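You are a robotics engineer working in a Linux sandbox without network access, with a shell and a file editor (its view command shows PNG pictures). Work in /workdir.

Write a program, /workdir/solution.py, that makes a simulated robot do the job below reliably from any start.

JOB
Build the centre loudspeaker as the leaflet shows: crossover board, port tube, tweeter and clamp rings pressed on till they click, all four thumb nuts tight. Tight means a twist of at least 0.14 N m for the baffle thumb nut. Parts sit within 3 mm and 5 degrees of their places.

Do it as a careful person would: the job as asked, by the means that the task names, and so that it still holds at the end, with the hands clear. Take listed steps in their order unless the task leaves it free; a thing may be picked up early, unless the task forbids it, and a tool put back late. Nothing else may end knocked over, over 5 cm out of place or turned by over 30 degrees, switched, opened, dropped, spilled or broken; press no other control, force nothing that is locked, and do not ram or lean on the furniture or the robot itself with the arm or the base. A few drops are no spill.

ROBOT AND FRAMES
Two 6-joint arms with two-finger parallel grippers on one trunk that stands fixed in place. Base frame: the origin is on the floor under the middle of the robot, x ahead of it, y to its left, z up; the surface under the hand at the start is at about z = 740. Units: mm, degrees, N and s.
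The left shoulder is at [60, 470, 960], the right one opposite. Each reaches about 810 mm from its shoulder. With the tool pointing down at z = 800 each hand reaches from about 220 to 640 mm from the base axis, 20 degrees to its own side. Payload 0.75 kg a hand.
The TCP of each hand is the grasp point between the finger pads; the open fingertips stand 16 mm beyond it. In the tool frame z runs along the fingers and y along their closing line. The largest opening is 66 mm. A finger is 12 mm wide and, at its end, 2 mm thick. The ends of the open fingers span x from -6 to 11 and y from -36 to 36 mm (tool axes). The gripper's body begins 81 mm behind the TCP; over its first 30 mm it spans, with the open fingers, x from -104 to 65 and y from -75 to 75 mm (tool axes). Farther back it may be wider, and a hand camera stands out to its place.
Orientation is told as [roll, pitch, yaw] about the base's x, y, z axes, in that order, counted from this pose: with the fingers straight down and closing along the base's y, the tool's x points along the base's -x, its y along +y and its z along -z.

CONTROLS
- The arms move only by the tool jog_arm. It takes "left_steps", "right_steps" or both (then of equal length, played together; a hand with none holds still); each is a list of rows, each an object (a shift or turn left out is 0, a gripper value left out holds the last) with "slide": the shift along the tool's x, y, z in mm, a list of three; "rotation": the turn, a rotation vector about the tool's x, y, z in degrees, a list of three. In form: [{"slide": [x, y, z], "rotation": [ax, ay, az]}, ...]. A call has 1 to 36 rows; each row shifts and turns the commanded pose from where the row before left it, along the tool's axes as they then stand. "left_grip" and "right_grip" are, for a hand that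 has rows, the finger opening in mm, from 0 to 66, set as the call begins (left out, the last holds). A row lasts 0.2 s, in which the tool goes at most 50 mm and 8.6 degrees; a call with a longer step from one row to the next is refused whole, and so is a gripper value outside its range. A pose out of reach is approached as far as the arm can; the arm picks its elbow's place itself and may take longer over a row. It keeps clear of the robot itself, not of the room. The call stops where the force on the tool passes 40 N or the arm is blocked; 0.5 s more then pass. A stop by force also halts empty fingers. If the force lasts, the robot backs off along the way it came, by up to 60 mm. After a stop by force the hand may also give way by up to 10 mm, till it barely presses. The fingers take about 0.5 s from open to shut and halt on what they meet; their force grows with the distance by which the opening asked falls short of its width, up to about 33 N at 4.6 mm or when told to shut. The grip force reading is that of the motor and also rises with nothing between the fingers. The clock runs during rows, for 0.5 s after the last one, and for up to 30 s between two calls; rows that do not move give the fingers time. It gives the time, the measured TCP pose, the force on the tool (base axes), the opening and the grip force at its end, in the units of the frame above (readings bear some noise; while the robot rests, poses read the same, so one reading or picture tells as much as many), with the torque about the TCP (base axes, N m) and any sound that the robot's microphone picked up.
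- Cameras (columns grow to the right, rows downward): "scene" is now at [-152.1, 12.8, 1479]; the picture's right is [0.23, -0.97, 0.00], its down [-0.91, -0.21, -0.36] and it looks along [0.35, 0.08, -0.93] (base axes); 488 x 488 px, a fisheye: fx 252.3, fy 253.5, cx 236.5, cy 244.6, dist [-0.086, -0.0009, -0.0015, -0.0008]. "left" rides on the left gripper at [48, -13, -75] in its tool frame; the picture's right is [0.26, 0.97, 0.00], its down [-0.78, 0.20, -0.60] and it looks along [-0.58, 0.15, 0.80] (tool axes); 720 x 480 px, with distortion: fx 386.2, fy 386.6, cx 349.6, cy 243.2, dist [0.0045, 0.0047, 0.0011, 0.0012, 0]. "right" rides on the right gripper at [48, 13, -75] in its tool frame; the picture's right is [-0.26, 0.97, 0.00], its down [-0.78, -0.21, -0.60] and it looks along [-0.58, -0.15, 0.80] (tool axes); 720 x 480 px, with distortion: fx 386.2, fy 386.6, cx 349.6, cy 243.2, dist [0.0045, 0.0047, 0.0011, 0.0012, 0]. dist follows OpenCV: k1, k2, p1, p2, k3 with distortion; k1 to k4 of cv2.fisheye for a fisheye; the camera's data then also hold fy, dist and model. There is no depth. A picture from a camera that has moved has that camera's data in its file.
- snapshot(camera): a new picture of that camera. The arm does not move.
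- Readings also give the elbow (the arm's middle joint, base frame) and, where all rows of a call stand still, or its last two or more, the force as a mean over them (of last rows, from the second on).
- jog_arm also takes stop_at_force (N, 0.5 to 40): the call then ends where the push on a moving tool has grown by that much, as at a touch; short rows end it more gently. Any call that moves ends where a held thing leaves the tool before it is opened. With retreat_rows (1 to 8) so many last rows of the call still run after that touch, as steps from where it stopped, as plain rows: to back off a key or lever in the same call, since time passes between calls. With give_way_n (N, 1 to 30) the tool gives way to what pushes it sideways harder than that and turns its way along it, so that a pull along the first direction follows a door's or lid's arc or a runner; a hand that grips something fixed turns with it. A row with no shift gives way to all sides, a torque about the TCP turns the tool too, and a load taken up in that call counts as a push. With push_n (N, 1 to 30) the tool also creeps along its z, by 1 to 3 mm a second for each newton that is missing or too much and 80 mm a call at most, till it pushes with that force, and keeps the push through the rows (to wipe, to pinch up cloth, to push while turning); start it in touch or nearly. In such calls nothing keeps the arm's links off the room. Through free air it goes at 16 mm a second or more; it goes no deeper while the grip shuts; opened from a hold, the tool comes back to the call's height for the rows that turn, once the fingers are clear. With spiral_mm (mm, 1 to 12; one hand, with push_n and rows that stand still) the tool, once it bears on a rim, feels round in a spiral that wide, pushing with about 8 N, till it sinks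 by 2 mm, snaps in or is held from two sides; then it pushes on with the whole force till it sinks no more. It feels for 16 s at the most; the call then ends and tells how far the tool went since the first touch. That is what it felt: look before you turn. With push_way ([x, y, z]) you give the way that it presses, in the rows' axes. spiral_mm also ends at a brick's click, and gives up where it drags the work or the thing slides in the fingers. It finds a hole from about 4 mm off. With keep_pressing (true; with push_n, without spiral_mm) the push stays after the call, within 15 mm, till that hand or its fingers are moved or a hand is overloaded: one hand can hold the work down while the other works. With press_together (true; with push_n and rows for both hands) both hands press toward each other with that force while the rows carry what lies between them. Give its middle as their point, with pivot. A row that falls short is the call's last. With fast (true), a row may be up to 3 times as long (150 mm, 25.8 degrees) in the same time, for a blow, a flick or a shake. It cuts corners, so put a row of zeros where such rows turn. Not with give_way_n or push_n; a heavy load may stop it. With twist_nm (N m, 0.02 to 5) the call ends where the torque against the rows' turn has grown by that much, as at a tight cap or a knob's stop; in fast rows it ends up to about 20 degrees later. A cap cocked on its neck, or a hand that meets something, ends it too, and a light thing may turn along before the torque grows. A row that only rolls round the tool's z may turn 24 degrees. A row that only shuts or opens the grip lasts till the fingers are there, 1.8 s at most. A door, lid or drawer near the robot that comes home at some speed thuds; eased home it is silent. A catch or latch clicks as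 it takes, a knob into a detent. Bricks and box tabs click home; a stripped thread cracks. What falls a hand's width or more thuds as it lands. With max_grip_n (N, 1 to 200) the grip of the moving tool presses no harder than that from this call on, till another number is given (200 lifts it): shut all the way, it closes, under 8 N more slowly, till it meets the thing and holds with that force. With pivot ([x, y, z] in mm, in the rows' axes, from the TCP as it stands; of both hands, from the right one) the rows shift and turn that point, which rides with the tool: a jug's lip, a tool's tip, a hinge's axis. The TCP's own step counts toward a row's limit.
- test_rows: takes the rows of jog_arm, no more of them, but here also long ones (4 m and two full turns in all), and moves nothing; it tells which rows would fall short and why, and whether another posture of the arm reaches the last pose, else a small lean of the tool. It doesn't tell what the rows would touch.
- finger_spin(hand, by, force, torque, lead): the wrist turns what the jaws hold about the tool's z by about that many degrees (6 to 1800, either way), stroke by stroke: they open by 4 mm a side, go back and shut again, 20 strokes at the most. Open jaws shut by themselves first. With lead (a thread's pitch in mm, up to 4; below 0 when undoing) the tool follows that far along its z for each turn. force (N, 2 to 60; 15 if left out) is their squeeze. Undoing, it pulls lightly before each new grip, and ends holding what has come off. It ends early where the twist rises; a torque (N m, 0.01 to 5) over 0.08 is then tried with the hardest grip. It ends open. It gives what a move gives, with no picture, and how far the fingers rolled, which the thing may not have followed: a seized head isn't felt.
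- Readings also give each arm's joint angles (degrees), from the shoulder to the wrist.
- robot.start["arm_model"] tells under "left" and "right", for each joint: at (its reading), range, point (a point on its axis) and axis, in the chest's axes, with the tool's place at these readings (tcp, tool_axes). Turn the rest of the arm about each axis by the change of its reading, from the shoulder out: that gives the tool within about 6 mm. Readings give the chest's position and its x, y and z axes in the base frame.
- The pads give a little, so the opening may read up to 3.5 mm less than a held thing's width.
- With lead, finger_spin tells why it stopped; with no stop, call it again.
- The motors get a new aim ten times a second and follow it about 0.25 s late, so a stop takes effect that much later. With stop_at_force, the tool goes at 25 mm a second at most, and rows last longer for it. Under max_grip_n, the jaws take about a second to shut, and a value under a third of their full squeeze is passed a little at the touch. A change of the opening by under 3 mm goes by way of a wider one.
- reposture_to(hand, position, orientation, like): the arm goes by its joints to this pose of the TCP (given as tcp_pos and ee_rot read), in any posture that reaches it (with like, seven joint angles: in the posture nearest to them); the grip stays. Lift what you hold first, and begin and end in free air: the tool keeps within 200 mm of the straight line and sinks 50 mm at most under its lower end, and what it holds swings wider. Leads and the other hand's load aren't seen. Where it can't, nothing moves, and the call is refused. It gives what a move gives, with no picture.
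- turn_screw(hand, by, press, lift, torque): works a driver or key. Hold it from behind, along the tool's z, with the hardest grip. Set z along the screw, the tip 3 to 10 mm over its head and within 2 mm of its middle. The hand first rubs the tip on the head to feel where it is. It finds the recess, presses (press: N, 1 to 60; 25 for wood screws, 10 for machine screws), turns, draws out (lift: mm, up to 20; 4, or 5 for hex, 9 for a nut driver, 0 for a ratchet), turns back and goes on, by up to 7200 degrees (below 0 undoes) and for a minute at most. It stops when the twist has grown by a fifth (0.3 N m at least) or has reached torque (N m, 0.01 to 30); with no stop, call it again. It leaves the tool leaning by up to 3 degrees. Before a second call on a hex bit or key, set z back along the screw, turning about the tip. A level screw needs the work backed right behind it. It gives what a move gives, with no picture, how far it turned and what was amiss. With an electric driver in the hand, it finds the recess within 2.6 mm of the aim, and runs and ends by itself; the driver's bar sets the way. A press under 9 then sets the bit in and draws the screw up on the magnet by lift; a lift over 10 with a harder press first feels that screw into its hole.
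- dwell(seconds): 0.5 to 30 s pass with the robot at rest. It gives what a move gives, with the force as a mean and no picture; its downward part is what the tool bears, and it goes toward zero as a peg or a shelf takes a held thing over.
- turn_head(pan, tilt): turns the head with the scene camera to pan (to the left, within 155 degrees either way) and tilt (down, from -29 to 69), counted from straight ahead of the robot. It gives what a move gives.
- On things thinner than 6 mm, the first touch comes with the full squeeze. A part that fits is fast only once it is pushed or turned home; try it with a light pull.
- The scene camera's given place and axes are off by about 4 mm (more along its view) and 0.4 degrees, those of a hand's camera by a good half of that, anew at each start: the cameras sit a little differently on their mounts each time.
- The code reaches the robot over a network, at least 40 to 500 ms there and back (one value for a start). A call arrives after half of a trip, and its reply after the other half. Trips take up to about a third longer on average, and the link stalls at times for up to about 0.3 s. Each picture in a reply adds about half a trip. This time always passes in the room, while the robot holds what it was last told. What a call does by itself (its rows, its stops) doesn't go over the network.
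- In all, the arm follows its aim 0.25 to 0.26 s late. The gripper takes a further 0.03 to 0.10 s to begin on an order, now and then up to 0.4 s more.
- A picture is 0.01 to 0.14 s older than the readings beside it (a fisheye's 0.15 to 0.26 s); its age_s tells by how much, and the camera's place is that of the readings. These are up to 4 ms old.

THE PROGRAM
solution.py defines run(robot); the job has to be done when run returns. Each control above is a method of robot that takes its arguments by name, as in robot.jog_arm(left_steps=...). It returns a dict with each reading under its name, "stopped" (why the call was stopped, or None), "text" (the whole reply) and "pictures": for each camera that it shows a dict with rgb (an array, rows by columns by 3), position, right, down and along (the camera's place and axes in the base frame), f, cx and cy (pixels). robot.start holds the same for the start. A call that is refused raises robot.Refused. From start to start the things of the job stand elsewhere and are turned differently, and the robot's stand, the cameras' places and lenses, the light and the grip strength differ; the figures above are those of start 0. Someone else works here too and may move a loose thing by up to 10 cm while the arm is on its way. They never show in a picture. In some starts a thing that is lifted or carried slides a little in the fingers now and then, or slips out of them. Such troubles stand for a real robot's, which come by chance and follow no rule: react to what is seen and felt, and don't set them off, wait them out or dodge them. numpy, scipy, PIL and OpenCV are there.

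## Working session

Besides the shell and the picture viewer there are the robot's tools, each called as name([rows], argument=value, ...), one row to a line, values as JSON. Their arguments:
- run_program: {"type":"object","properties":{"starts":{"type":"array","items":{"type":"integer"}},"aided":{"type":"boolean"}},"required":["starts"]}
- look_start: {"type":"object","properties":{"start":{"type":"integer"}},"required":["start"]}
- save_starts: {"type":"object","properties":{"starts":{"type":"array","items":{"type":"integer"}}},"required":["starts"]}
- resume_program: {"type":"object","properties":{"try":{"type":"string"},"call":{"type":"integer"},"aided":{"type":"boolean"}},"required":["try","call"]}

Start 0 reads:
time: 0.0
left_tcp_pos: [392.8, 143.7, 973.1]
left_ee_rot: [0.5, 0.6, 0.0]
left_force: [-0.2, -1.7, -0.1]
left_moment: [-0.03, 0.0, -0.01]
left_finger_gap: 66.0
left_gripper_force: 0.1
left_joint angles: [44.4, 22.9, 0.0, 74.9, 0.0, 83.1, 44.4]
left_elbow: [182.1, 349.1, 1212.5]
right_tcp_pos: [320.7, -150.2, 1039.0]
right_ee_rot: [-0.5, 0.5, 0.1]
right_force: [-0.2, -0.3, -0.4]
right_moment: [-0.03, 0.03, 0.0]
right_finger_gap: 66.1
right_gripper_force: 0.1
right_joint angles: [50.8, 10.9, 0.0, 80.1, 0.1, 89.8, 50.6]
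right_elbow: [135.6, -379.9, 1243.1]
chest position: [-0.1, -0.2, 959.9]
chest axes: [[1.0, 0.0, 0.0], [0.0, 1.0, 0.0], [0.0, 0.0, 1.0]]
head pan, tilt: [13.1, 68.8]
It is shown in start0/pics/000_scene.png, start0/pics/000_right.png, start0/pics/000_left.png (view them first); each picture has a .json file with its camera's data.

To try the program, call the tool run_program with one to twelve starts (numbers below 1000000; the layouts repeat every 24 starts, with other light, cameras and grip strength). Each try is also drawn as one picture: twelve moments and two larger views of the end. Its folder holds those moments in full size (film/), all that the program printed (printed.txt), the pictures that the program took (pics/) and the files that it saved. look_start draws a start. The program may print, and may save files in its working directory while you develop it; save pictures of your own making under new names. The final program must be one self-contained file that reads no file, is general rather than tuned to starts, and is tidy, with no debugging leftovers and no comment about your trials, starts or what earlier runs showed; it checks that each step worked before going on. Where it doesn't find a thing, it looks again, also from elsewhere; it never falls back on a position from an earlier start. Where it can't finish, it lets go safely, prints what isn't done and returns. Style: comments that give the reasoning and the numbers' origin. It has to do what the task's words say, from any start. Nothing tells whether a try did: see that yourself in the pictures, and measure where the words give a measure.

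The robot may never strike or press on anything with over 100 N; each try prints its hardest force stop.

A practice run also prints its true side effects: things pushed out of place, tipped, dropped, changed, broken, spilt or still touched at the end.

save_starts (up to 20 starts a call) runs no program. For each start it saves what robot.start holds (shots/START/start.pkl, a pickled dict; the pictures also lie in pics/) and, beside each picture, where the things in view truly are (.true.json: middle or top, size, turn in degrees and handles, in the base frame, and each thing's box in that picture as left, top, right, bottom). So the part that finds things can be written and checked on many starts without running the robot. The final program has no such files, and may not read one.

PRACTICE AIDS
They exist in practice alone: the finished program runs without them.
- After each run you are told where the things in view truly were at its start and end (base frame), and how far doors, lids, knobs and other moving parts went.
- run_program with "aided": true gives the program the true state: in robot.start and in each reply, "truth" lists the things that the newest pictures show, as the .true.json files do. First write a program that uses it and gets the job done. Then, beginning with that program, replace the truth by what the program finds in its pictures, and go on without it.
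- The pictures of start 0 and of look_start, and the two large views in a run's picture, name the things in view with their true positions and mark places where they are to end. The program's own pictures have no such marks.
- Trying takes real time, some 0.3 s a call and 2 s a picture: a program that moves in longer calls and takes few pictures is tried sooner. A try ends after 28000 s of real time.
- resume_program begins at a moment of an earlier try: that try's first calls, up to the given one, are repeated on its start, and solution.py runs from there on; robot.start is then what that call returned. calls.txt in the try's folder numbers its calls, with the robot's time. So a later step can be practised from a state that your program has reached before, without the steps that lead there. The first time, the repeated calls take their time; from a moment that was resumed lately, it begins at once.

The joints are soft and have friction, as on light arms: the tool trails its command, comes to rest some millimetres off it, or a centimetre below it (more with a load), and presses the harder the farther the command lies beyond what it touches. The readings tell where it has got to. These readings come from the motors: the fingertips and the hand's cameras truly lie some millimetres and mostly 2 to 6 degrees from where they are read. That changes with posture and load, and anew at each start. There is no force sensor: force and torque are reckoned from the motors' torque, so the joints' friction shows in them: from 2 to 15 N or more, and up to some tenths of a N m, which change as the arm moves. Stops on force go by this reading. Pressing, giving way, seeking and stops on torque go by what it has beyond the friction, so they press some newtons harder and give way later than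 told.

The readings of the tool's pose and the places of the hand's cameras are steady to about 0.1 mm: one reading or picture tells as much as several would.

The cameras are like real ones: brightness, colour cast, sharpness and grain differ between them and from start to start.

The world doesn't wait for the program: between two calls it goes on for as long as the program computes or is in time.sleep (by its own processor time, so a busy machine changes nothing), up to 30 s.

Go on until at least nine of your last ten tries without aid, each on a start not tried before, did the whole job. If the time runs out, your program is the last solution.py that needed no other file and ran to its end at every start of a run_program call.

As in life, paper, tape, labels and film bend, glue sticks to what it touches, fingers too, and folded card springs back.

```bash
cd /workdir; ls -laR . | head -50; cat start0/pics/*.json; nproc; free -g; python3 -V
```

```text
.:
total 16
drwxr-xr-x  4 agent agent 4096 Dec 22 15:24 .
drwxr-xr-x 22 root  root  4096 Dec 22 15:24 ..
drwxr-xr-x  2 agent agent 4096 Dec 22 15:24 pics
drwxr-xr-x  3 agent agent 4096 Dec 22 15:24 start0

./pics:
total 8
drwxr-xr-x 2 agent agent 4096 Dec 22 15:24 .
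drwxr-xr-x 4 agent agent 4096 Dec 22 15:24 ..

./start0:
total 12
drwxr-xr-x 3 agent agent 4096 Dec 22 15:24 .
drwxr-xr-x 4 agent agent 4096 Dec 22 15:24 ..
drwxr-xr-x 2 agent agent 4096 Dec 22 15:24 pics

./start0/pics:
total 1132
drwxr-xr-x 2 agent agent   4096 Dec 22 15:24 .
drwxr-xr-x 3 agent agent   4096 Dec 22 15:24 ..
-rw-r--r-- 1 agent agent    273 Jan  1  1970 000_left.json
-rw-r--r-- 1 agent agent 414282 Jan  1  1970 000_left.png
-rw-r--r-- 1 agent agent    275 Jan  1  1970 000_right.json
-rw-r--r-- 1 agent agent 433719 Jan  1  1970 000_right.png
-rw-r--r-- 1 agent agent    273 Jan  1  1970 000_scene.json
-rw-r--r-- 1 agent agent 285014 Jan  1  1970 000_scene.png
{"position": [346.3, 129.4, 1047.3], "right": [-0.2556, 0.9668, 0.0109], "down": [0.7811, 0.1998, 0.5917], "along": [0.5698, 0.1597, -0.8061], "f": 386.2, "cx": 349.6, "cy": 243.2, "fy": 386.6, "dist": [0.0045, 0.0047, 0.0011, 0.0012, 0], "model": "radial", "age_s": 0.115}{"position": [273.6, -137.5, 1114.8], "right": [0.254, 0.9671, -0.0103], "down": [0.7805, -0.1987, 0.5928], "along": [0.5713, -0.1586, -0.8053], "f": 386.2, "cx": 349.6, "cy": 243.2, "fy": 386.6, "dist": [0.0045, 0.0047, 0.0011, 0.0012, 0], "model": "radial", "age_s": 0.105}{"position": [-152.1, 12.8, 1479.0], "right": [0.2269, -0.9739, 0.0], "down": [-0.9077, -0.2114, -0.3624], "along": [0.3529, 0.0822, -0.932], "f": 252.3, "cx": 236.5, "cy": 244.6, "fy": 253.5, "dist": [-0.086, -0.0009, -0.0015, -0.0008], "model": "fisheye", "age_s": 0.178}2
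               total        used        free      shared  buff/cache   available
Mem:               3           0           3           0           0           3
Swap:              0           0           0
Python 3.13.15
```

View /workdir/start0/pics/000_scene.png

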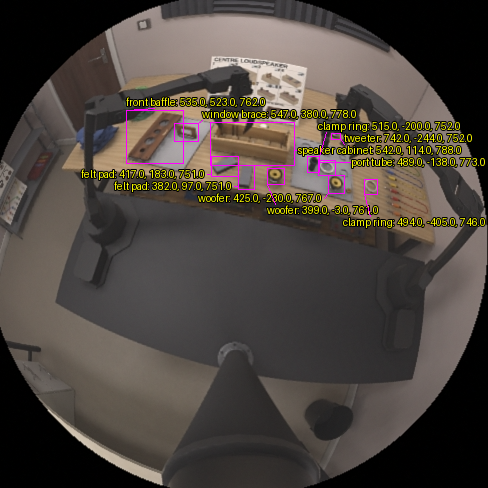

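View /workdir/start0/pics/000_right.png

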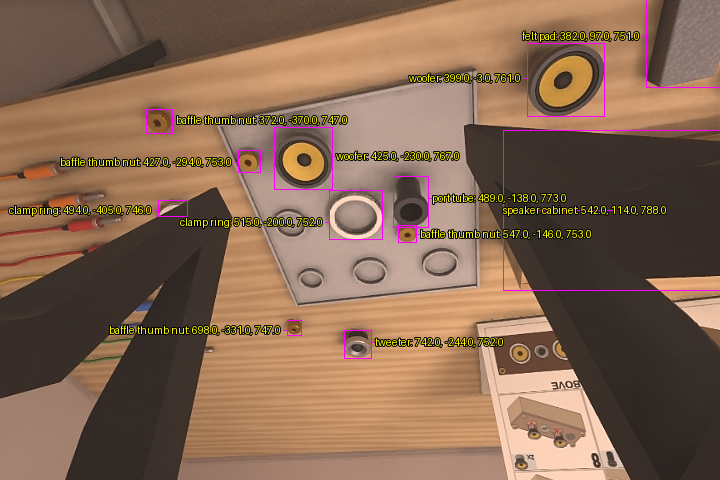

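View /workdir/start0/pics/000_left.png

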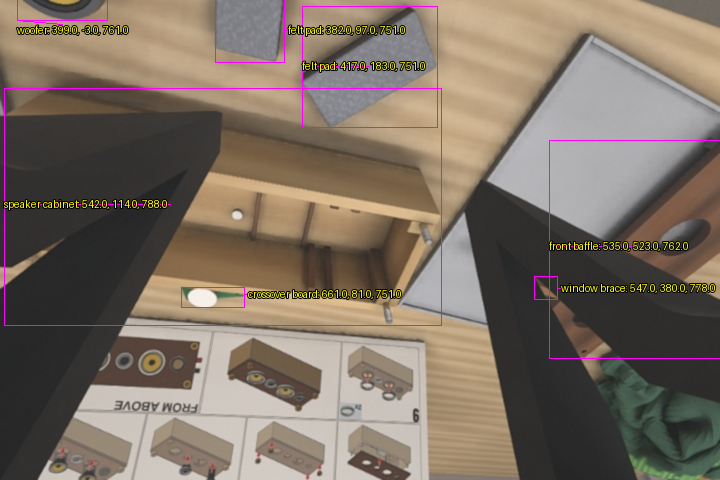

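save_starts(starts=[0,1,2,3,4,5,6,7,8,9,10,11,12,13,14,15,16,17,18,19])

```text
shots/0: start.pkl, pics/000_scene.true.json, pics/000_right.true.json, pics/000_left.true.json
shots/1: start.pkl, pics/000_scene.true.json, pics/000_right.true.json, pics/000_left.true.json
shots/2: start.pkl, pics/000_scene.true.json, pics/000_right.true.json, pics/000_left.true.json
shots/3: start.pkl, pics/000_scene.true.json, pics/000_right.true.json, pics/000_left.true.json
shots/4: start.pkl, pics/000_scene.true.json, pics/000_right.true.json, pics/000_left.true.json
shots/5: start.pkl, pics/000_scene.true.json, pics/000_right.true.json, pics/000_left.true.json
shots/6: start.pkl, pics/000_scene.true.json, pics/000_right.true.json, pics/000_left.true.json
shots/7: start.pkl, pics/000_scene.true.json, pics/000_right.true.json, pics/000_left.true.json
shots/8: start.pkl, pics/000_scene.true.json, pics/000_right.true.json, pics/000_left.true.json
shots/9: start.pkl, pics/000_scene.true.json, pics/000_right.true.json, pics/000_left.true.json
shots/10: start.pkl, pics/000_scene.true.json, pics/000_right.true.json, pics/000_left.true.json
shots/11: start.pkl, pics/000_scene.true.json, pics/000_right.true.json, pics/000_left.true.json
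shots/12: start.pkl, pics/000_scene.true.json, pics/000_right.true.json, pics/000_left.true.json
shots/13: start.pkl, pics/000_scene.true.json, pics/000_right.true.json, pics/000_left.true.json
shots/14: start.pkl, pics/000_scene.true.json, pics/000_right.true.json, pics/000_left.true.json
shots/15: start.pkl, pics/000_scene.true.json, pics/000_right.true.json, pics/000_left.true.json
shots/16: start.pkl, pics/000_scene.true.json, pics/000_right.true.json, pics/000_left.true.json
shots/17: start.pkl, pics/000_scene.true.json, pics/000_right.true.json, pics/000_left.true.json
shots/18: start.pkl, pics/000_scene.true.json, pics/000_right.true.json, pics/000_left.true.json
shots/19: start.pkl, pics/000_scene.true.json, pics/000_right.true.json, pics/000_left.true.json
```

save_starts(starts=[20,21,22,23])

```text
shots/20: start.pkl, pics/000_scene.true.json, pics/000_right.true.json, pics/000_left.true.json
shots/21: start.pkl, pics/000_scene.true.json, pics/000_right.true.json, pics/000_left.true.json
shots/22: start.pkl, pics/000_scene.true.json, pics/000_right.true.json, pics/000_left.true.json
shots/23: start.pkl, pics/000_scene.true.json, pics/000_right.true.json, pics/000_left.true.json
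```

```bash
cd /workdir; ls shots/0 shots/0/pics; for f in shots/0/pics/*.true.json; do echo $f; cat $f; echo; done; python3 -c "
import pickle
d=pickle.load(open('shots/0/start.pkl','rb'))
for k,v in d.items():
    if k=='pictures':
        for c,p in v.items(): print(c,{a:(b if a!='rgb' else b.shape) for a,b in p.items()})
    else: print(k,repr(v))
"; pip list 2>/dev/null
```

```text
shots/0:
pics
start.pkl

shots/0/pics:
000_left.json
000_left.png
000_left.true.json
000_right.json
000_right.png
000_right.true.json
000_scene.json
000_scene.png
000_scene.true.json
shots/0/pics/000_left.true.json
{"time_s": 0.0, "things": [{"name": "speaker cabinet", "centre": [542.0, 114.0, 788.0], "size": [302.0, 110.0, 96.0], "yaw": -90.0, "tilt": 0, "foot_top_z": [740.0, 836.0], "box": [4, 88, 441, 325]}, {"name": "window brace", "centre": [547.0, 380.0, 778.0], "size": [8.0, 91.0, 64.0], "yaw": -8.0, "tilt": 0, "foot_top_z": [746.0, 810.0], "box": [534, 276, 557, 299]}, {"name": "front baffle", "centre": [535.0, 523.0, 762.0], "size": [290.0, 110.0, 9.0], "yaw": -8.0, "tilt": 0, "foot_top_z": [758.0, 767.0], "box": [549, 140, 722, 358]}, {"name": "felt pad", "centre": [417.0, 183.0, 751.0], "size": [40.0, 88.0, 22.0], "yaw": 44.0, "tilt": 0, "foot_top_z": [740.0, 762.0], "box": [302, 6, 437, 127]}, {"name": "felt pad", "centre": [382.0, 97.0, 751.0], "size": [40.0, 88.0, 22.0], "yaw": -88.0, "tilt": 0, "foot_top_z": [740.0, 762.0], "box": [215, -3, 284, 62]}, {"name": "woofer", "centre": [425.0, -230.0, 767.0], "size": [54.0, 54.0, 42.0], "yaw": 107.0, "tilt": 0, "foot_top_z": [746.0, 788.0]}, {"name": "woofer", "centre": [399.0, -3.0, 761.0], "size": [54.0, 54.0, 42.0], "yaw": -15.0, "tilt": 0, "foot_top_z": [740.0, 782.0], "box": [17, -5, 107, 20]}, {"name": "crossover board",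 "centre": [661.0, 81.0, 751.0], "size": [62.0, 52.0, 22.0], "yaw": 106.0, "tilt": 0, "foot_top_z": [740.0, 762.0], "box": [181, 287, 244, 307]}, {"name": "tweeter", "centre": [742.0, -244.0, 752.0], "size": [40.0, 40.0, 25.0], "yaw": 84.0, "tilt": 0, "foot_top_z": [740.0, 765.0]}, {"name": "port tube", "centre": [489.0, -138.0, 773.0], "size": [34.0, 34.0, 54.0], "yaw": 170.0, "tilt": 0, "foot_top_z": [746.0, 800.0]}, {"name": "clamp ring", "centre": [494.0, -405.0, 746.0], "size": [60.0, 60.0, 12.0], "yaw": 12.0, "tilt": 0, "foot_top_z": [740.0, 752.0]}, {"name": "clamp ring", "centre": [515.0, -200.0, 752.0], "size": [60.0, 60.0, 12.0], "yaw": -90.0, "tilt": 0, "foot_top_z": [746.0, 758.0]}, {"name": "baffle thumb nut", "centre": [372.0, -370.0, 747.0], "size": [20.0, 20.0, 14.0], "yaw": 165.0, "tilt": 0, "foot_top_z": [740.0, 754.0]}, {"name": "baffle thumb nut", "centre": [427.0, -294.0, 753.0], "size": [20.0, 20.0, 14.0], "yaw": -58.0, "tilt": 0, "foot_top_z": [746.0, 760.0]}, {"name": "baffle thumb nut", "centre": [698.0, -331.0, 747.0], "size": [20.0, 20.0, 14.0], "yaw": 52.0, "tilt": 0, "foot_top_z": [740.0, 754.0]}, {"name": "baffle thumb nut", "centre": [547.0, -146.0, 753.0], "size": [20.0, 20.0, 14.0], "yaw": -5.0, "tilt": 0, "foot_top_z": [746.0, 760.0]}]}
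shots/0/pics/000_right.true.json
{"time_s": 0.0, "things": [{"name": "speaker cabinet", "centre": [542.0, 114.0, 788.0], "size": [302.0, 110.0, 96.0], "yaw": -90.0, "tilt": 0, "foot_top_z": [740.0, 836.0], "box": [503, 130, 722, 290]}, {"name": "window brace", "centre": [547.0, 380.0, 778.0], "size": [8.0, 91.0, 64.0], "yaw": -8.0, "tilt": 0, "foot_top_z": [746.0, 810.0]}, {"name": "front baffle", "centre": [535.0, 523.0, 762.0], "size": [290.0, 110.0, 9.0], "yaw": -8.0, "tilt": 0, "foot_top_z": [758.0, 767.0]}, {"name": "felt pad", "centre": [417.0, 183.0, 751.0], "size": [40.0, 88.0, 22.0], "yaw": 44.0, "tilt": 0, "foot_top_z": [740.0, 762.0]}, {"name": "felt pad", "centre": [382.0, 97.0, 751.0], "size": [40.0, 88.0, 22.0], "yaw": -88.0, "tilt": 0, "foot_top_z": [740.0, 762.0], "box": [646, -6, 724, 87]}, {"name": "woofer", "centre": [425.0, -230.0, 767.0], "size": [54.0, 54.0, 42.0], "yaw": 107.0, "tilt": 0, "foot_top_z": [746.0, 788.0], "box": [274, 127, 332, 189]}, {"name": "woofer", "centre": [399.0, -3.0, 761.0], "size": [54.0, 54.0, 42.0], "yaw": -15.0, "tilt": 0, "foot_top_z": [740.0, 782.0], "box": [527, 43, 604, 116]}, {"name": "crossover board", "centre": [661.0, 81.0, 751.0], "size": [62.0, 52.0, 22.0], "yaw": 106.0, "tilt": 0, "foot_top_z": [740.0, 762.0]}, {"name": "tweeter", "centre": [742.0, -244.0, 752.0], "size": [40.0, 40.0, 25.0], "yaw": 84.0, "tilt": 0, "foot_top_z": [740.0, 765.0], "box": [344, 330, 371, 358]}, {"name": "port tube", "centre": [489.0, -138.0, 773.0], "size": [34.0, 34.0, 54.0], "yaw": 170.0, "tilt": 0, "foot_top_z": [746.0, 800.0], "box": [393, 176, 428, 227]}, {"name": "clamp ring", "centre": [494.0, -405.0, 746.0], "size": [60.0, 60.0, 12.0], "yaw": 12.0, "tilt": 0, "foot_top_z": [740.0, 752.0], "box": [158, 200, 187, 216]}, {"name":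 "clamp ring", "centre": [515.0, -200.0, 752.0], "size": [60.0, 60.0, 12.0], "yaw": -90.0, "tilt": 0, "foot_top_z": [746.0, 758.0], "box": [329, 190, 382, 239]}, {"name": "baffle thumb nut", "centre": [372.0, -370.0, 747.0], "size": [20.0, 20.0, 14.0], "yaw": 165.0, "tilt": 0, "foot_top_z": [740.0, 754.0], "box": [146, 109, 172, 133]}, {"name": "baffle thumb nut", "centre": [427.0, -294.0, 753.0], "size": [20.0, 20.0, 14.0], "yaw": -58.0, "tilt": 0, "foot_top_z": [746.0, 760.0], "box": [238, 150, 260, 172]}, {"name": "baffle thumb nut", "centre": [698.0, -331.0, 747.0], "size": [20.0, 20.0, 14.0], "yaw": 52.0, "tilt": 0, "foot_top_z": [740.0, 754.0], "box": [287, 320, 301, 335]}, {"name": "baffle thumb nut", "centre": [547.0, -146.0, 753.0], "size": [20.0, 20.0, 14.0], "yaw": -5.0, "tilt": 0, "foot_top_z": [746.0, 760.0], "box": [398, 225, 416, 242]}]}
shots/0/pics/000_scene.true.json
{"time_s": 0.0, "things": [{"name": "speaker cabinet", "centre": [542.0, 114.0, 788.0], "size": [302.0, 110.0, 96.0], "yaw": -90.0, "tilt": 0, "foot_top_z": [740.0, 836.0], "box": [210, 122, 294, 165]}, {"name": "window brace", "centre": [547.0, 380.0, 778.0], "size": [8.0, 91.0, 64.0], "yaw": -8.0, "tilt": 0, "foot_top_z": [746.0, 810.0], "box": [174, 123, 198, 141]}, {"name": "front baffle", "centre": [535.0, 523.0, 762.0], "size": [290.0, 110.0, 9.0], "yaw": -8.0, "tilt": 0, "foot_top_z": [758.0, 767.0], "box": [126, 110, 183, 163]}, {"name": "felt pad", "centre": [417.0, 183.0, 751.0], "size": [40.0, 88.0, 22.0], "yaw": 44.0, "tilt": 0, "foot_top_z": [740.0, 762.0], "box": [211, 156, 238, 176]}, {"name": "felt pad", "centre": [382.0, 97.0, 751.0], "size": [40.0, 88.0, 22.0], "yaw": -88.0, "tilt": 0, "foot_top_z": [740.0, 762.0], "box": [238, 165, 254, 189]}, {"name": "woofer", "centre":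 [425.0, -230.0, 767.0], "size": [54.0, 54.0, 42.0], "yaw": 107.0, "tilt": 0, "foot_top_z": [746.0, 788.0], "box": [328, 175, 344, 193]}, {"name": "woofer", "centre": [399.0, -3.0, 761.0], "size": [54.0, 54.0, 42.0], "yaw": -15.0, "tilt": 0, "foot_top_z": [740.0, 782.0], "box": [267, 168, 284, 184]}, {"name": "crossover board", "centre": [661.0, 81.0, 751.0], "size": [62.0, 52.0, 22.0], "yaw": 106.0, "tilt": 0, "foot_top_z": [740.0, 762.0]}, {"name": "tweeter", "centre": [742.0, -244.0, 752.0], "size": [40.0, 40.0, 25.0], "yaw": 84.0, "tilt": 0, "foot_top_z": [740.0, 765.0], "box": [331, 133, 340, 139]}, {"name": "port tube", "centre": [489.0, -138.0, 773.0], "size": [34.0, 34.0, 54.0], "yaw": 170.0, "tilt": 0, "foot_top_z": [746.0, 800.0], "box": [307, 156, 319, 172]}, {"name": "clamp ring", "centre": [494.0, -405.0, 746.0], "size": [60.0, 60.0, 12.0], "yaw": 12.0, "tilt": 0, "foot_top_z": [740.0, 752.0], "box": [364, 179, 377, 194]}, {"name": "clamp ring", "centre": [515.0, -200.0, 752.0], "size": [60.0, 60.0, 12.0], "yaw": -90.0, "tilt": 0, "foot_top_z": [746.0, 758.0], "box": [318, 160, 335, 175]}, {"name": "baffle thumb nut", "centre": [372.0, -370.0, 747.0], "size": [20.0, 20.0, 14.0], "yaw": 165.0, "tilt": 0, "foot_top_z": [740.0, 754.0]}, {"name": "baffle thumb nut", "centre": [427.0, -294.0, 753.0], "size": [20.0, 20.0, 14.0], "yaw": -58.0, "tilt": 0, "foot_top_z": [746.0, 760.0]}, {"name": "baffle thumb nut", "centre": [698.0, -331.0, 747.0], "size": [20.0, 20.0, 14.0], "yaw": 52.0, "tilt": 0, "foot_top_z": [740.0, 754.0]}, {"name": "baffle thumb nut", "centre": [547.0, -146.0, 753.0], "size": [20.0, 20.0, 14.0], "yaw": -5.0, "tilt": 0, "foot_top_z": [746.0, 760.0]}]}
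stopped None
text 'time: 0.0\nleft_tcp_pos: [392.8, 143.7, 973.1]\nleft_ee_rot: [0.5, 0.6, 0.0]\nleft_force: [-0.2, -1.7, -0.1]\nleft_moment: [-0.03, 0.0, -0.01]\nleft_finger_gap: 66.0\nleft_gripper_force: 0.1\nleft_joint angles: [44.4, 22.9, 0.0, 74.9, 0.0, 83.1, 44.4]\nleft_elbow: [182.1, 349.1, 1212.5]\nright_tcp_pos: [320.7, -150.2, 1039.0]\nright_ee_rot: [-0.5, 0.5, 0.1]\nright_force: [-0.2, -0.3, -0.4]\nright_moment: [-0.03, 0.03, 0.0]\nright_finger_gap: 66.1\nright_gripper_force: 0.1\nright_joint angles: [50.8, 10.9, 0.0, 80.1, 0.1, 89.8, 50.6]\nright_elbow: [135.6, -379.9, 1243.1]\nchest position: [-0.1, -0.2, 959.9]\nchest axes: [[1.0, 0.0, 0.0], [0.0, 1.0, 0.0], [0.0, 0.0, 1.0]]\nhead pan, tilt: [13.1, 68.8]'
time 0.0
left_tcp_pos [392.8, 143.7, 973.1]
left_ee_rot [0.5, 0.6, 0.0]
left_force [-0.2, -1.7, -0.1]
left_moment [-0.03, 0.0, -0.01]
left_finger_gap 66.0
left_gripper_force 0.1
left_joint angles [44.4, 22.9, 0.0, 74.9, 0.0, 83.1, 44.4]
left_elbow [182.1, 349.1, 1212.5]
right_tcp_pos [320.7, -150.2, 1039.0]
right_ee_rot [-0.5, 0.5, 0.1]
right_force [-0.2, -0.3, -0.4]
right_moment [-0.03, 0.03, 0.0]
right_finger_gap 66.1
right_gripper_force 0.1
right_joint angles [50.8, 10.9, 0.0, 80.1, 0.1, 89.8, 50.6]
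right_elbow [135.6, -379.9, 1243.1]
chest position [-0.1, -0.2, 959.9]
chest axes [[1.0, 0.0, 0.0], [0.0, 1.0, 0.0], [0.0, 0.0, 1.0]]
head pan, tilt [13.1, 68.8]
scene {'position': array([-152.1,   12.8, 1479. ]), 'right': array([ 0.2269, -0.9739,  0.    ]), 'down': array([-0.9077, -0.2114, -0.3624]), 'along': array([ 0.3529,  0.0822, -0.932 ]), 'f': 252.3, 'cx': 236.5, 'cy': 244.6, 'fy': 253.5, 'dist': array([-0.086 , -0.0009, -0.0015, -0.0008]), 'model': 'fisheye', 'age_s': 0.178, 'rgb': (488, 488, 3)}
right {'position': array([ 273.6, -137.5, 1114.8]), 'right': array([ 0.254 ,  0.9671, -0.0103]), 'down': array([ 0.7805, -0.1987,  0.5928]), 'along': array([ 0.5713, -0.1586, -0.8053]), 'f': 386.2, 'cx': 349.6, 'cy': 243.2, 'fy': 386.6, 'dist': array([0.0045, 0.0047, 0.0011, 0.0012, 0.    ]), 'model': 'radial', 'age_s': 0.105, 'rgb': (480, 720, 3)}
left {'position': array([ 346.3,  129.4, 1047.3]), 'right': array([-0.2556,  0.9668,  0.0109]), 'down': array([0.7811, 0.1998, 0.5917]), 'along': array([ 0.5698,  0.1597, -0.8061]), 'f': 386.2, 'cx': 349.6, 'cy': 243.2, 'fy': 386.6, 'dist': array([0.0045, 0.0047, 0.0011, 0.0012, 0.    ]), 'model': 'radial', 'age_s': 0.115, 'rgb': (480, 720, 3)}
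arm_model {'left': {'at': [44.43, 22.87, 0.0, 74.88, 0.04, 83.06, 44.35], 'range': [[-175.0, 175.0], [-104.0, 70.0], [0.0, 0.0], [2.0, 178.0], [-175.0, 175.0], [-105.0, 126.0], [-175.0, 175.0]], 'point': [[60.0, 470.0, -48.0], [60.0, 470.0, 0.0], [60.0, 470.0, 0.0], [182.4, 350.0, 253.3], [324.0, 211.2, 226.3], [394.7, 141.8, 212.8], [393.6, 142.8, 108.1]], 'axis': [[0.0, 0.0, -1.0], [0.7001, 0.7141, 0.0], [0.0, 0.0, 0.0], [0.7001, 0.7141, 0.0], [-0.7075, 0.6937, 0.1349], [0.7, 0.7141, -0.0007], [0.0106, -0.0094, 0.9999]], 'slides': [False, False, False, False, False, False, False], 'tcp': [392.7, 143.7, 13.1], 'tool_axes': [[-1.0, 0.0005, 0.0098], [0.0006, 1.0, 0.0094], [-0.0098, 0.0094, -0.9999]]}, 'right': {'at': [50.78, 10.87, 0.0, 80.05, 0.11, 89.76, 50.62], 'range': [[-175.0, 175.0], [-104.0, 70.0], [0.0, 0.0], [2.0, 178.0], [-175.0, 175.0], [-105.0, 126.0], [-175.0, 175.0]], 'point': [[60.0, -470.0, -48.1], [60.0, -470.0, 0.0], [60.0, -470.0, 0.0], [132.8, -380.9, 283.4], [259.2, -226.0, 280.2], [322.4, -148.5, 278.6], [321.5, -149.3, 173.8]], 'axis': [[0.0, 0.0, 1.0], [-0.7747, 0.6324, 0.0], [0.0, 0.0, 0.0], [-0.7747, 0.6324, 0.0], [0.6323, 0.7746, -0.0161], [-0.7747, 0.6324, 0.0019], [-0.0089, -0.008, -0.9999]], 'slides': [False, False, False, False, False, False, False], 'tcp': [320.7, -150.1, 78.8], 'tool_axes': [[-1.0, -0.0019, 0.0081], [-0.0019, 1.0, -0.008], [-0.0081, -0.008, -0.9999]]}}
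```

look_start(start=1)

```text
time: 0.0
left_tcp_pos: [327.3, 135.8, 1012.2]
left_ee_rot: [0.5, 0.3, -0.2]
left_force: [0.2, -0.1, 0.3]
left_moment: [0.0, 0.02, 0.02]
left_finger_gap: 66.3
left_gripper_force: 0.0
left_joint angles: [51.3, 14.1, 0.0, 80.6, 0.0, 85.9, 51.1]
left_elbow: [141.1, 368.0, 1236.6]
right_tcp_pos: [373.4, -187.8, 998.9]
right_ee_rot: [-0.5, 0.5, 0.1]
right_force: [-0.4, 0.1, -0.1]
right_moment: [0.02, 0.03, -0.03]
right_finger_gap: 65.9
right_gripper_force: 0.2
right_joint angles: [42.0, 13.3, 0.0, 84.3, 0.0, 83.1, 41.9]
right_elbow: [154.0, -386.4, 1239.0]
chest position: [0.1, -0.1, 960.0]
chest axes: [[1.0, 0.0, 0.0], [0.0, 1.0, 0.0], [0.0, 0.0, 1.0]]
head pan, tilt: [18.7, 46.7]
pictures: runs/003_start1/pics/000_scene.png, runs/003_start1/pics/000_right.png, runs/003_start1/pics/000_left.png
```

View /workdir/runs/003_start1/pics/000_scene.png

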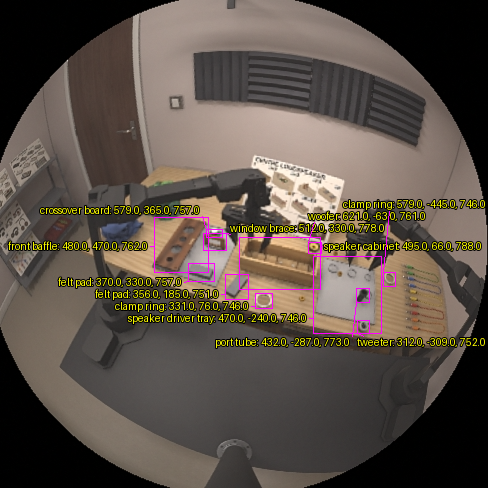

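```bash
cd /workdir; mkdir -p tmp; cat > montage.py <<'E'
import sys,cv2,numpy as np
def montage(ims,cols,out,scale=1,labels=None):
    ims=[cv2.imread(i) if isinstance(i,str) else i for i in ims]
    ims=[cv2.resize(i,None,fx=scale,fy=scale,interpolation=cv2.INTER_AREA if scale<1 else cv2.INTER_CUBIC) for i in ims]
    h=max(i.shape[0] for i in ims);w=max(i.shape[1] for i in ims)
    rows=(len(ims)+cols-1)//cols
    M=np.zeros((rows*h,cols*w,3),np.uint8)
    for k,i in enumerate(ims):
        i=np.ascontiguousarray(i)
        if labels: cv2.putText(i,str(labels[k]),(4,16),0,0.55,(0,255,255),1,cv2.LINE_AA)
        M[k//cols*h:k//cols*h+i.shape[0],k%cols*w:k%cols*w+i.shape[1]]=i
    cv2.imwrite(out,M)
if __name__=='__main__':
    montage(sys.argv[4:],int(sys.argv[2]),sys.argv[1],float(sys.argv[3]),[a.split('/')[-1][:-4] for a in sys.argv[4:]])
E
python3 -c "
from montage import *
montage([cv2.imread(f'shots/{s}/pics/000_left.png')[::-1,::-1] for s in range(1,13)],3,'tmp/m.png',0.75,list(range(1,13)))"
python3 -c "
import pkgutil
print([m.name for m in pkgutil.iter_modules() if 'site-packages' in getattr(m.module_finder,'path','')])"
```

```text
['OpenGL', 'PIL', 'absl', 'etils', 'fsspec', 'glfw', 'importlib_resources', 'mujoco', 'numpy', 'scipy', 'typing_extensions', 'zipp']
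```

View /workdir/tmp/m.png

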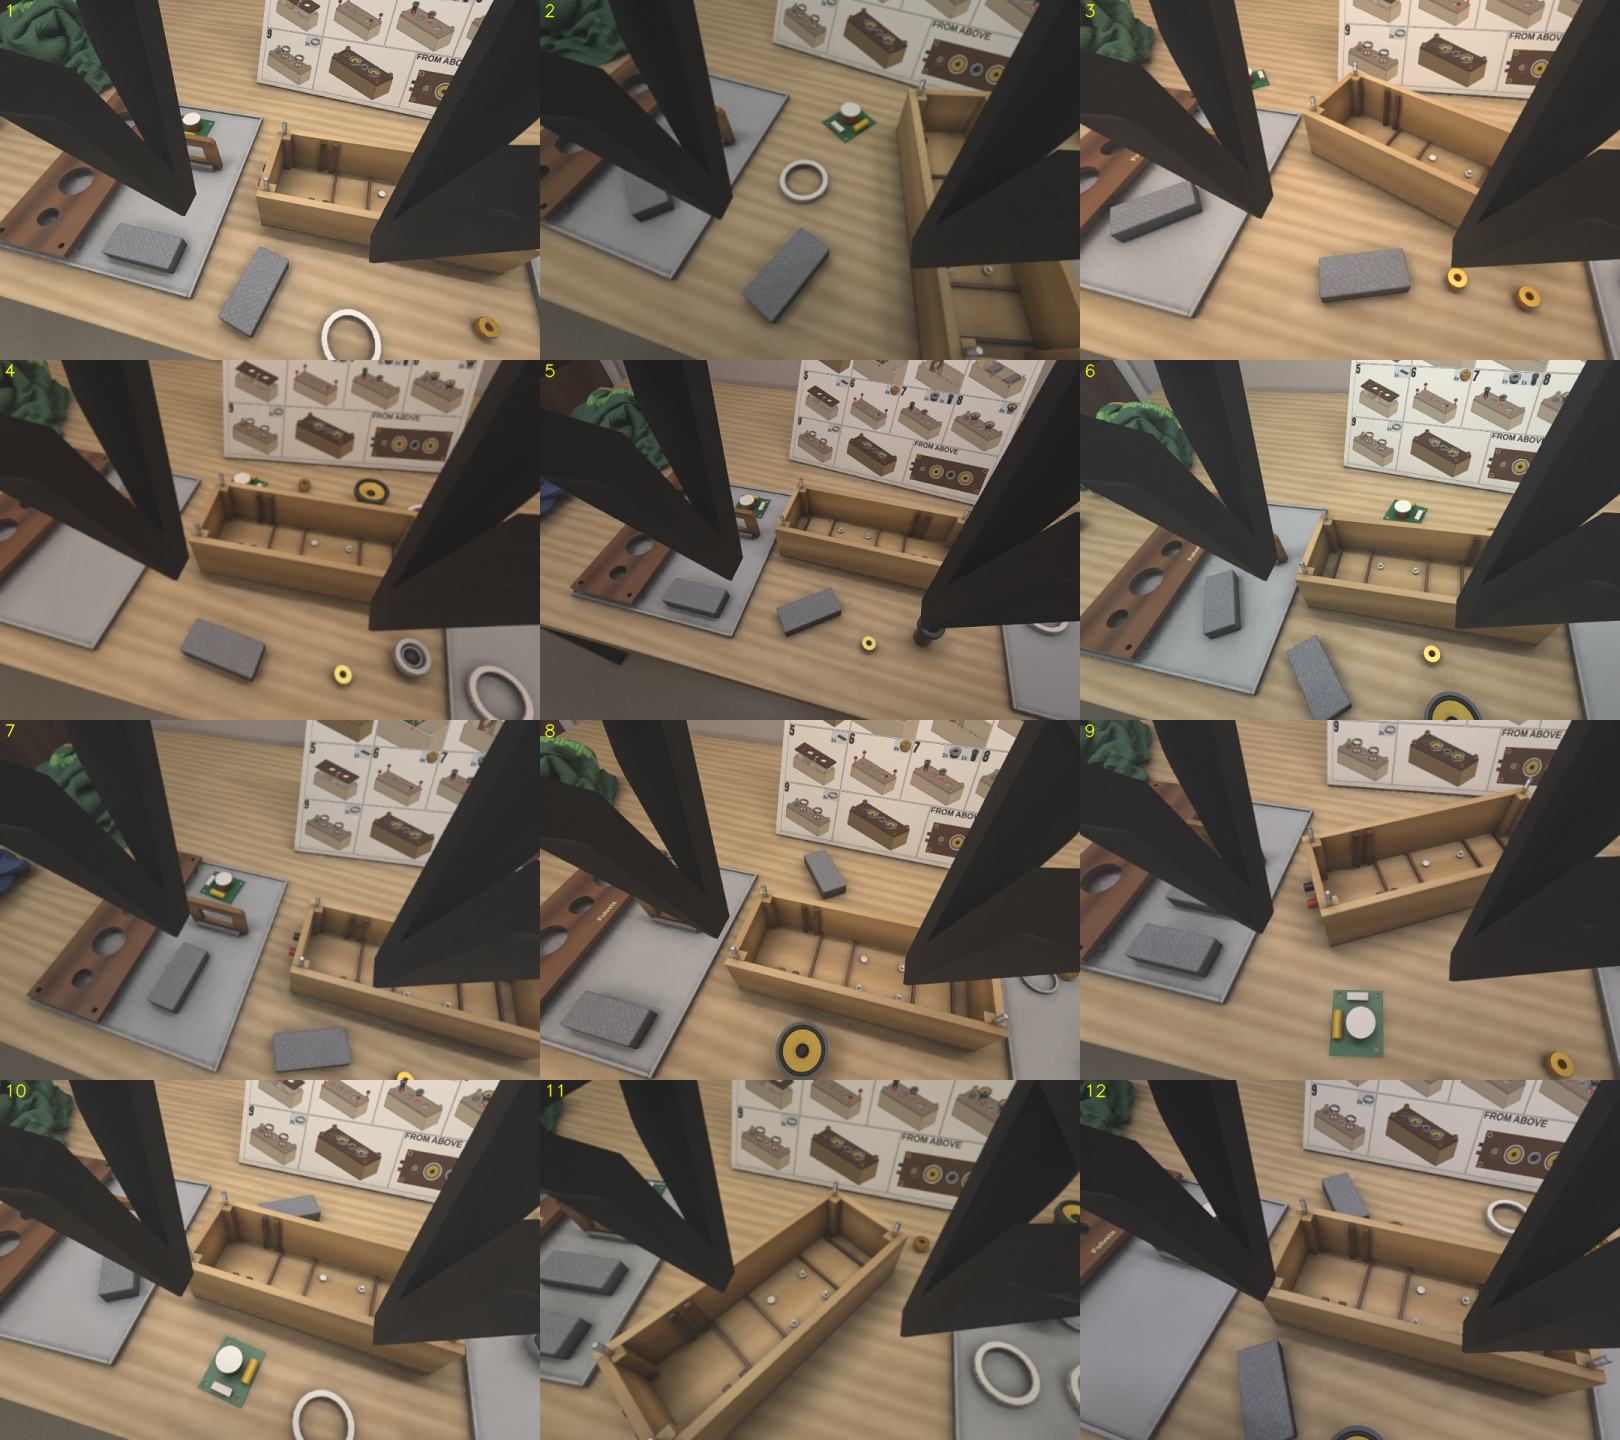

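```bash
cd /workdir; cat > base0.py <<'E'
import numpy as np, time, pickle, json
from scipy.spatial.transform import Rotation as Rot
R0=np.diag([-1.,1,-1])
def rpy(r,p,y): return Rot.from_euler('xyz',[r,p,y],degrees=True).as_matrix()@R0
class Arm:
    def __init__(s,robot,side):
        s.r=robot;s.side=side;s.last=robot.start
        s.p,s.R=s.meas()
    def meas(s):
        return np.array(s.last[s.side+'_tcp_pos'],float),rpy(*s.last[s.side+'_ee_rot'])
    def rows(s,p,R,step=45,ang=8,n=None):
        p=np.array(p,float)
        rv=Rot.from_matrix(s.R.T@R).as_rotvec(degrees=True)
        n=n or max(1,int(np.ceil(np.linalg.norm(p-s.p)/step)),int(np.ceil(np.linalg.norm(rv)/ang)))
        out=[];Rc=s.R
        for i in range(n):
            out.append(dict(slide=(Rc.T@(p-s.p)/n).tolist(),rotation=(rv/n).tolist()))
            Rc=Rc@Rot.from_rotvec(rv/n,degrees=True).as_matrix()
        return out
    def go(s,p,R=None,grip=None,step=45,n=None,wait=0,**kw):
        R=s.R if R is None else R
        rows=s.rows(p,R,step,n=n)+[{}]*wait
        a={s.side+'_steps':rows}
        if grip is not None:a[s.side+'_grip']=grip
        t=time.time()
        s.last=s.r.jog_arm(**a,**kw)
        s.p=np.array(p,float);s.R=R
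        m,Rm=s.meas()
        print(s.side,'cmd',s.p.round(1),'err',(m-s.p).round(1),Rot.from_matrix(Rm@R.T).as_rotvec(degrees=True).round(1),'F',s.last[s.side+'_force'],'gap',s.last[s.side+'_finger_gap'],'stop',s.last['stopped'],'t',s.last['time'],'pics',list(s.last.get('pictures',{})),'real %.1f'%(time.time()-t))
        return s.last
LOG=[]
def snap(robot,cam,tag=''):
    r=robot.snapshot(camera=cam); r['tag']=tag; LOG.append(r); return r
def save(name='log.pkl'): pickle.dump(LOG,open(name,'wb'))
E
cat base0.py > solution.py; cat >> solution.py <<'E'
def run(robot):
    print([m for m in dir(robot) if not m.startswith('_')])
    print(robot.start.keys()); print(robot.start.get('truth'))
    L=Arm(robot,'left');Rr=Arm(robot,'right')
    r=L.go([500,130,1000],rpy(0,-30,-15)); print(r['text']); print(r.keys())
    r=snap(robot,'left'); print(r['text']); print(r.keys()); print(r.get('truth'))
    for z in (1060,980):
        for y in (260,170,80,0):
            L.go([720 if z>1000 else 690,y,z],rpy(0,-50,-15)); snap(robot,'left')
    L.go([560,200,950],rpy(0,0,-15)); snap(robot,'left')
    L.go([560,100,950],rpy(0,0,-15)); snap(robot,'left')
    L.go([560,20,950],rpy(0,0,-15)); snap(robot,'left')
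    L.go([560,100,950],rpy(0,0,-15),grip=0); snap(robot,'left')
    L.go([560,100,950],rpy(0,0,-15),grip=30); snap(robot,'left')
    L.go([560,450,950],rpy(0,0,-15),grip=66); snap(robot,'left')
    save()
E
```

```text
(no output)
```

run_program(starts=[0], aided=true)

```text
start 0: the program ran to its end; ended at 30 s after 30 calls; force stops 0; side effects: none; picture: runs/004_start0/film.png
truly, at the start (base frame, mm): speaker cabinet middle [542.0, 114.0, 788.0], turned -90.0 degrees; window brace middle [547.0, 380.0, 778.0], turned -8.0 degrees; front baffle middle [535.0, 523.0, 762.0], turned -8.0 degrees; felt pad middle [417.0, 183.0, 751.0], turned 44.0 degrees; felt pad middle [382.0, 97.0, 751.0], turned -88.0 degrees; woofer middle [425.0, -230.0, 767.0], turned 107.0 degrees; woofer middle [399.0, -3.0, 761.0], turned -15.0 degrees; crossover board middle [661.0, 81.0, 751.0], turned 106.0 degrees; tweeter middle [742.0, -244.0, 752.0], turned 84.0 degrees; port tube middle [489.0, -138.0, 773.0], turned 170.0 degrees; clamp ring middle [494.0, -405.0, 746.0], turned 12.0 degrees; clamp ring middle [515.0, -200.0, 752.0], turned -90.0 degrees; baffle thumb nut middle [372.0, -370.0, 747.0], turned 165.0 degrees; baffle thumb nut middle [427.0, -294.0, 753.0], turned -58.0 degrees; baffle thumb nut middle [698.0, -331.0, 747.0], turned 52.0 degrees; baffle thumb nut middle [547.0, -146.0, 753.0], turned -5.0 degrees
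truly, at the end (base frame, mm): speaker cabinet middle [542.0, 114.0, 788.0], turned -90.0 degrees; window brace middle [547.0, 380.0, 778.0], turned -8.0 degrees; front baffle middle [535.0, 523.0, 762.0], turned -8.0 degrees; felt pad middle [417.0, 183.0, 751.0], turned 44.0 degrees; felt pad middle [382.0, 97.0, 751.0], turned -88.0 degrees; woofer middle [425.0, -230.0, 767.0], turned 107.0 degrees; woofer middle [399.0, -3.0, 761.0], turned -15.0 degrees; tweeter middle [742.0, -244.0, 752.0], turned 84.0 degrees; port tube middle [489.0, -138.0, 773.0], turned 170.0 degrees; clamp ring middle [494.0, -405.0, 746.0], turned 12.0 degrees; clamp ring middle [515.0, -200.0, 752.0], turned -90.0 degrees; baffle thumb nut middle [372.0, -370.0, 747.0], turned 165.0 degrees; baffle thumb nut middle [427.0, -294.0, 753.0], turned -58.0 degrees; baffle thumb nut middle [698.0, -331.0, 747.0], turned 52.0 degrees; baffle thumb nut middle [547.0, -146.0, 753.0], turned -5.0 degrees; blue gig t-shirt middle [492.0, 849.0, 793.0], its own corners (two of the hem, then the upper outer ends) [[582.0, 819.0, 742.0], [537.0, 837.0, 741.0], [568.0, 909.0, 755.0], [570.0, 887.0, 742.0]], the middle of its top edge [450.0, 848.0, 838.0], 10% lying open
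.0, 60.0, 12.0], 'yaw': -90.0, 'tilt': 0, 'foot_top_z': [746.0, 758.0]}, {'name': 'baffle thumb nut', 'centre': [372.0, -370.0, 747.0], 'size': [20.0, 20.0, 14.0], 'yaw': 165.0, 'tilt': 0, 'foot_top_z': [740.0, 754.0]}, {'name': 'baffle thumb nut', 'centre': [427.0, -294.0, 753.0], 'size': [20.0, 20.0, 14.0], 'yaw': -58.0, 'tilt': 0, 'foot_top_z': [746.0, 760.0]}, {'name': 'baffle thumb nut', 'centre': [698.0, -331.0, 747.0], 'size': [20.0, 20.0, 14.0], 'yaw': 52.0, 'tilt': 0, 'foot_top_z': [740.0, 754.0]}, {'name': 'baffle thumb nut', 'centre': [547.0, -146.0, 753.0], 'size': [20.0, 20.0, 14.0], 'yaw': -5.0, 'tilt': 0, 'foot_top_z': [746.0, 760.0]}]
left cmd [ 720.  260. 1060.] err [-3.6 -1.4  1.5] [-0.5  0.4  0. ] F [-21.4, 7.1, -7.7] gap 66.0 stop None t 4.1 pics [] real 1.0
left cmd [ 720.  170. 1060.] err [-2.7 28.  -2.4] [-0.3  0.7 -0.1] F [-7.6, 3.9, 0.1] gap 66.0 stop None t 5.9 pics [] real 0.7
left cmd [ 720.   80. 1060.] err [ -1.6 115.3 -13.2] [-0.1  1.3  0.1] F [1.2, -1.1, -1.6] gap 66.0 stop None t 7.3 pics [] real 0.5
left cmd [ 720.    0. 1060.] err [ -1.4 192.1 -25.6] [0.4 2.3 0.1] F [1.9, -0.6, -4.5] gap 66.0 stop None t 8.8 pics [] real 0.6
left cmd [690. 260. 980.] err [ -4.  186.9 -22.4] [-0.9  2.2 -0.4] F [18.1, 0.3, -1.4] gap 66.0 stop None t 11.6 pics [] real 1.1
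left cmd [690. 170. 980.] err [ -7.3 189.7 -15.6] [-0.8  2.1  0.1] F [-6.2, 1.2, -2.4] gap 66.0 stop None t 13.3 pics [] real 0.7
left cmd [690.  80. 980.] err [ -7.4 192.3   1.8] [-0.8  0.3  0.1] F [-15.4, 5.2, -1.7] gap 66.0 stop None t 14.9 pics [] real 0.6
left cmd [690.   0. 980.] err [ -6.1 191.9   2.9] [-0.7  0.3 -0. ] F [-16.5, 9.5, -2.7] gap 66.0 stop None t 16.5 pics [] real 0.9
left cmd [560. 200. 950.] err [ -3.4 188.7 -15.6] [-0.7  0.7  0.2] F [17.3, -2.1, -0.5] gap 66.0 stop None t 19.2 pics [] real 1.4
left cmd [560. 100. 950.] err [-4.400e+00  1.895e+02 -1.000e-01] [-0.8 -0.3  0.2] F [-18.4, 7.1, -5.1] gap 66.0 stop None t 21.1 pics [] real 0.7
left cmd [560.  20. 950.] err [ -1.  190.3  -1.2] [-0.5  0.  -0.1] F [-19.8, 10.1, -6.1] gap 66.0 stop None t 22.8 pics [] real 0.6
left cmd [560. 100. 950.] err [ -1.5 186.2 -18.8] [ 0.2  1.8 -0.3] F [22.5, -7.5, 2.6] gap 0.0 stop None t 25.0 pics [] real 0.7
left cmd [560. 100. 950.] err [ -1.9 186.4 -18.1] [ 0.2  1.8 -0.3] F [22.0, -8.2, 1.8] gap 29.9 stop None t 26.6 pics [] real 0.5
left cmd [560. 450. 950.] err [ -3.8 188.8  -4.4] [-0.9 -0.1 -0.2] F [-17.3, -6.3, -4.3] gap 65.9 stop None t 29.4 pics [] real 0.9
```

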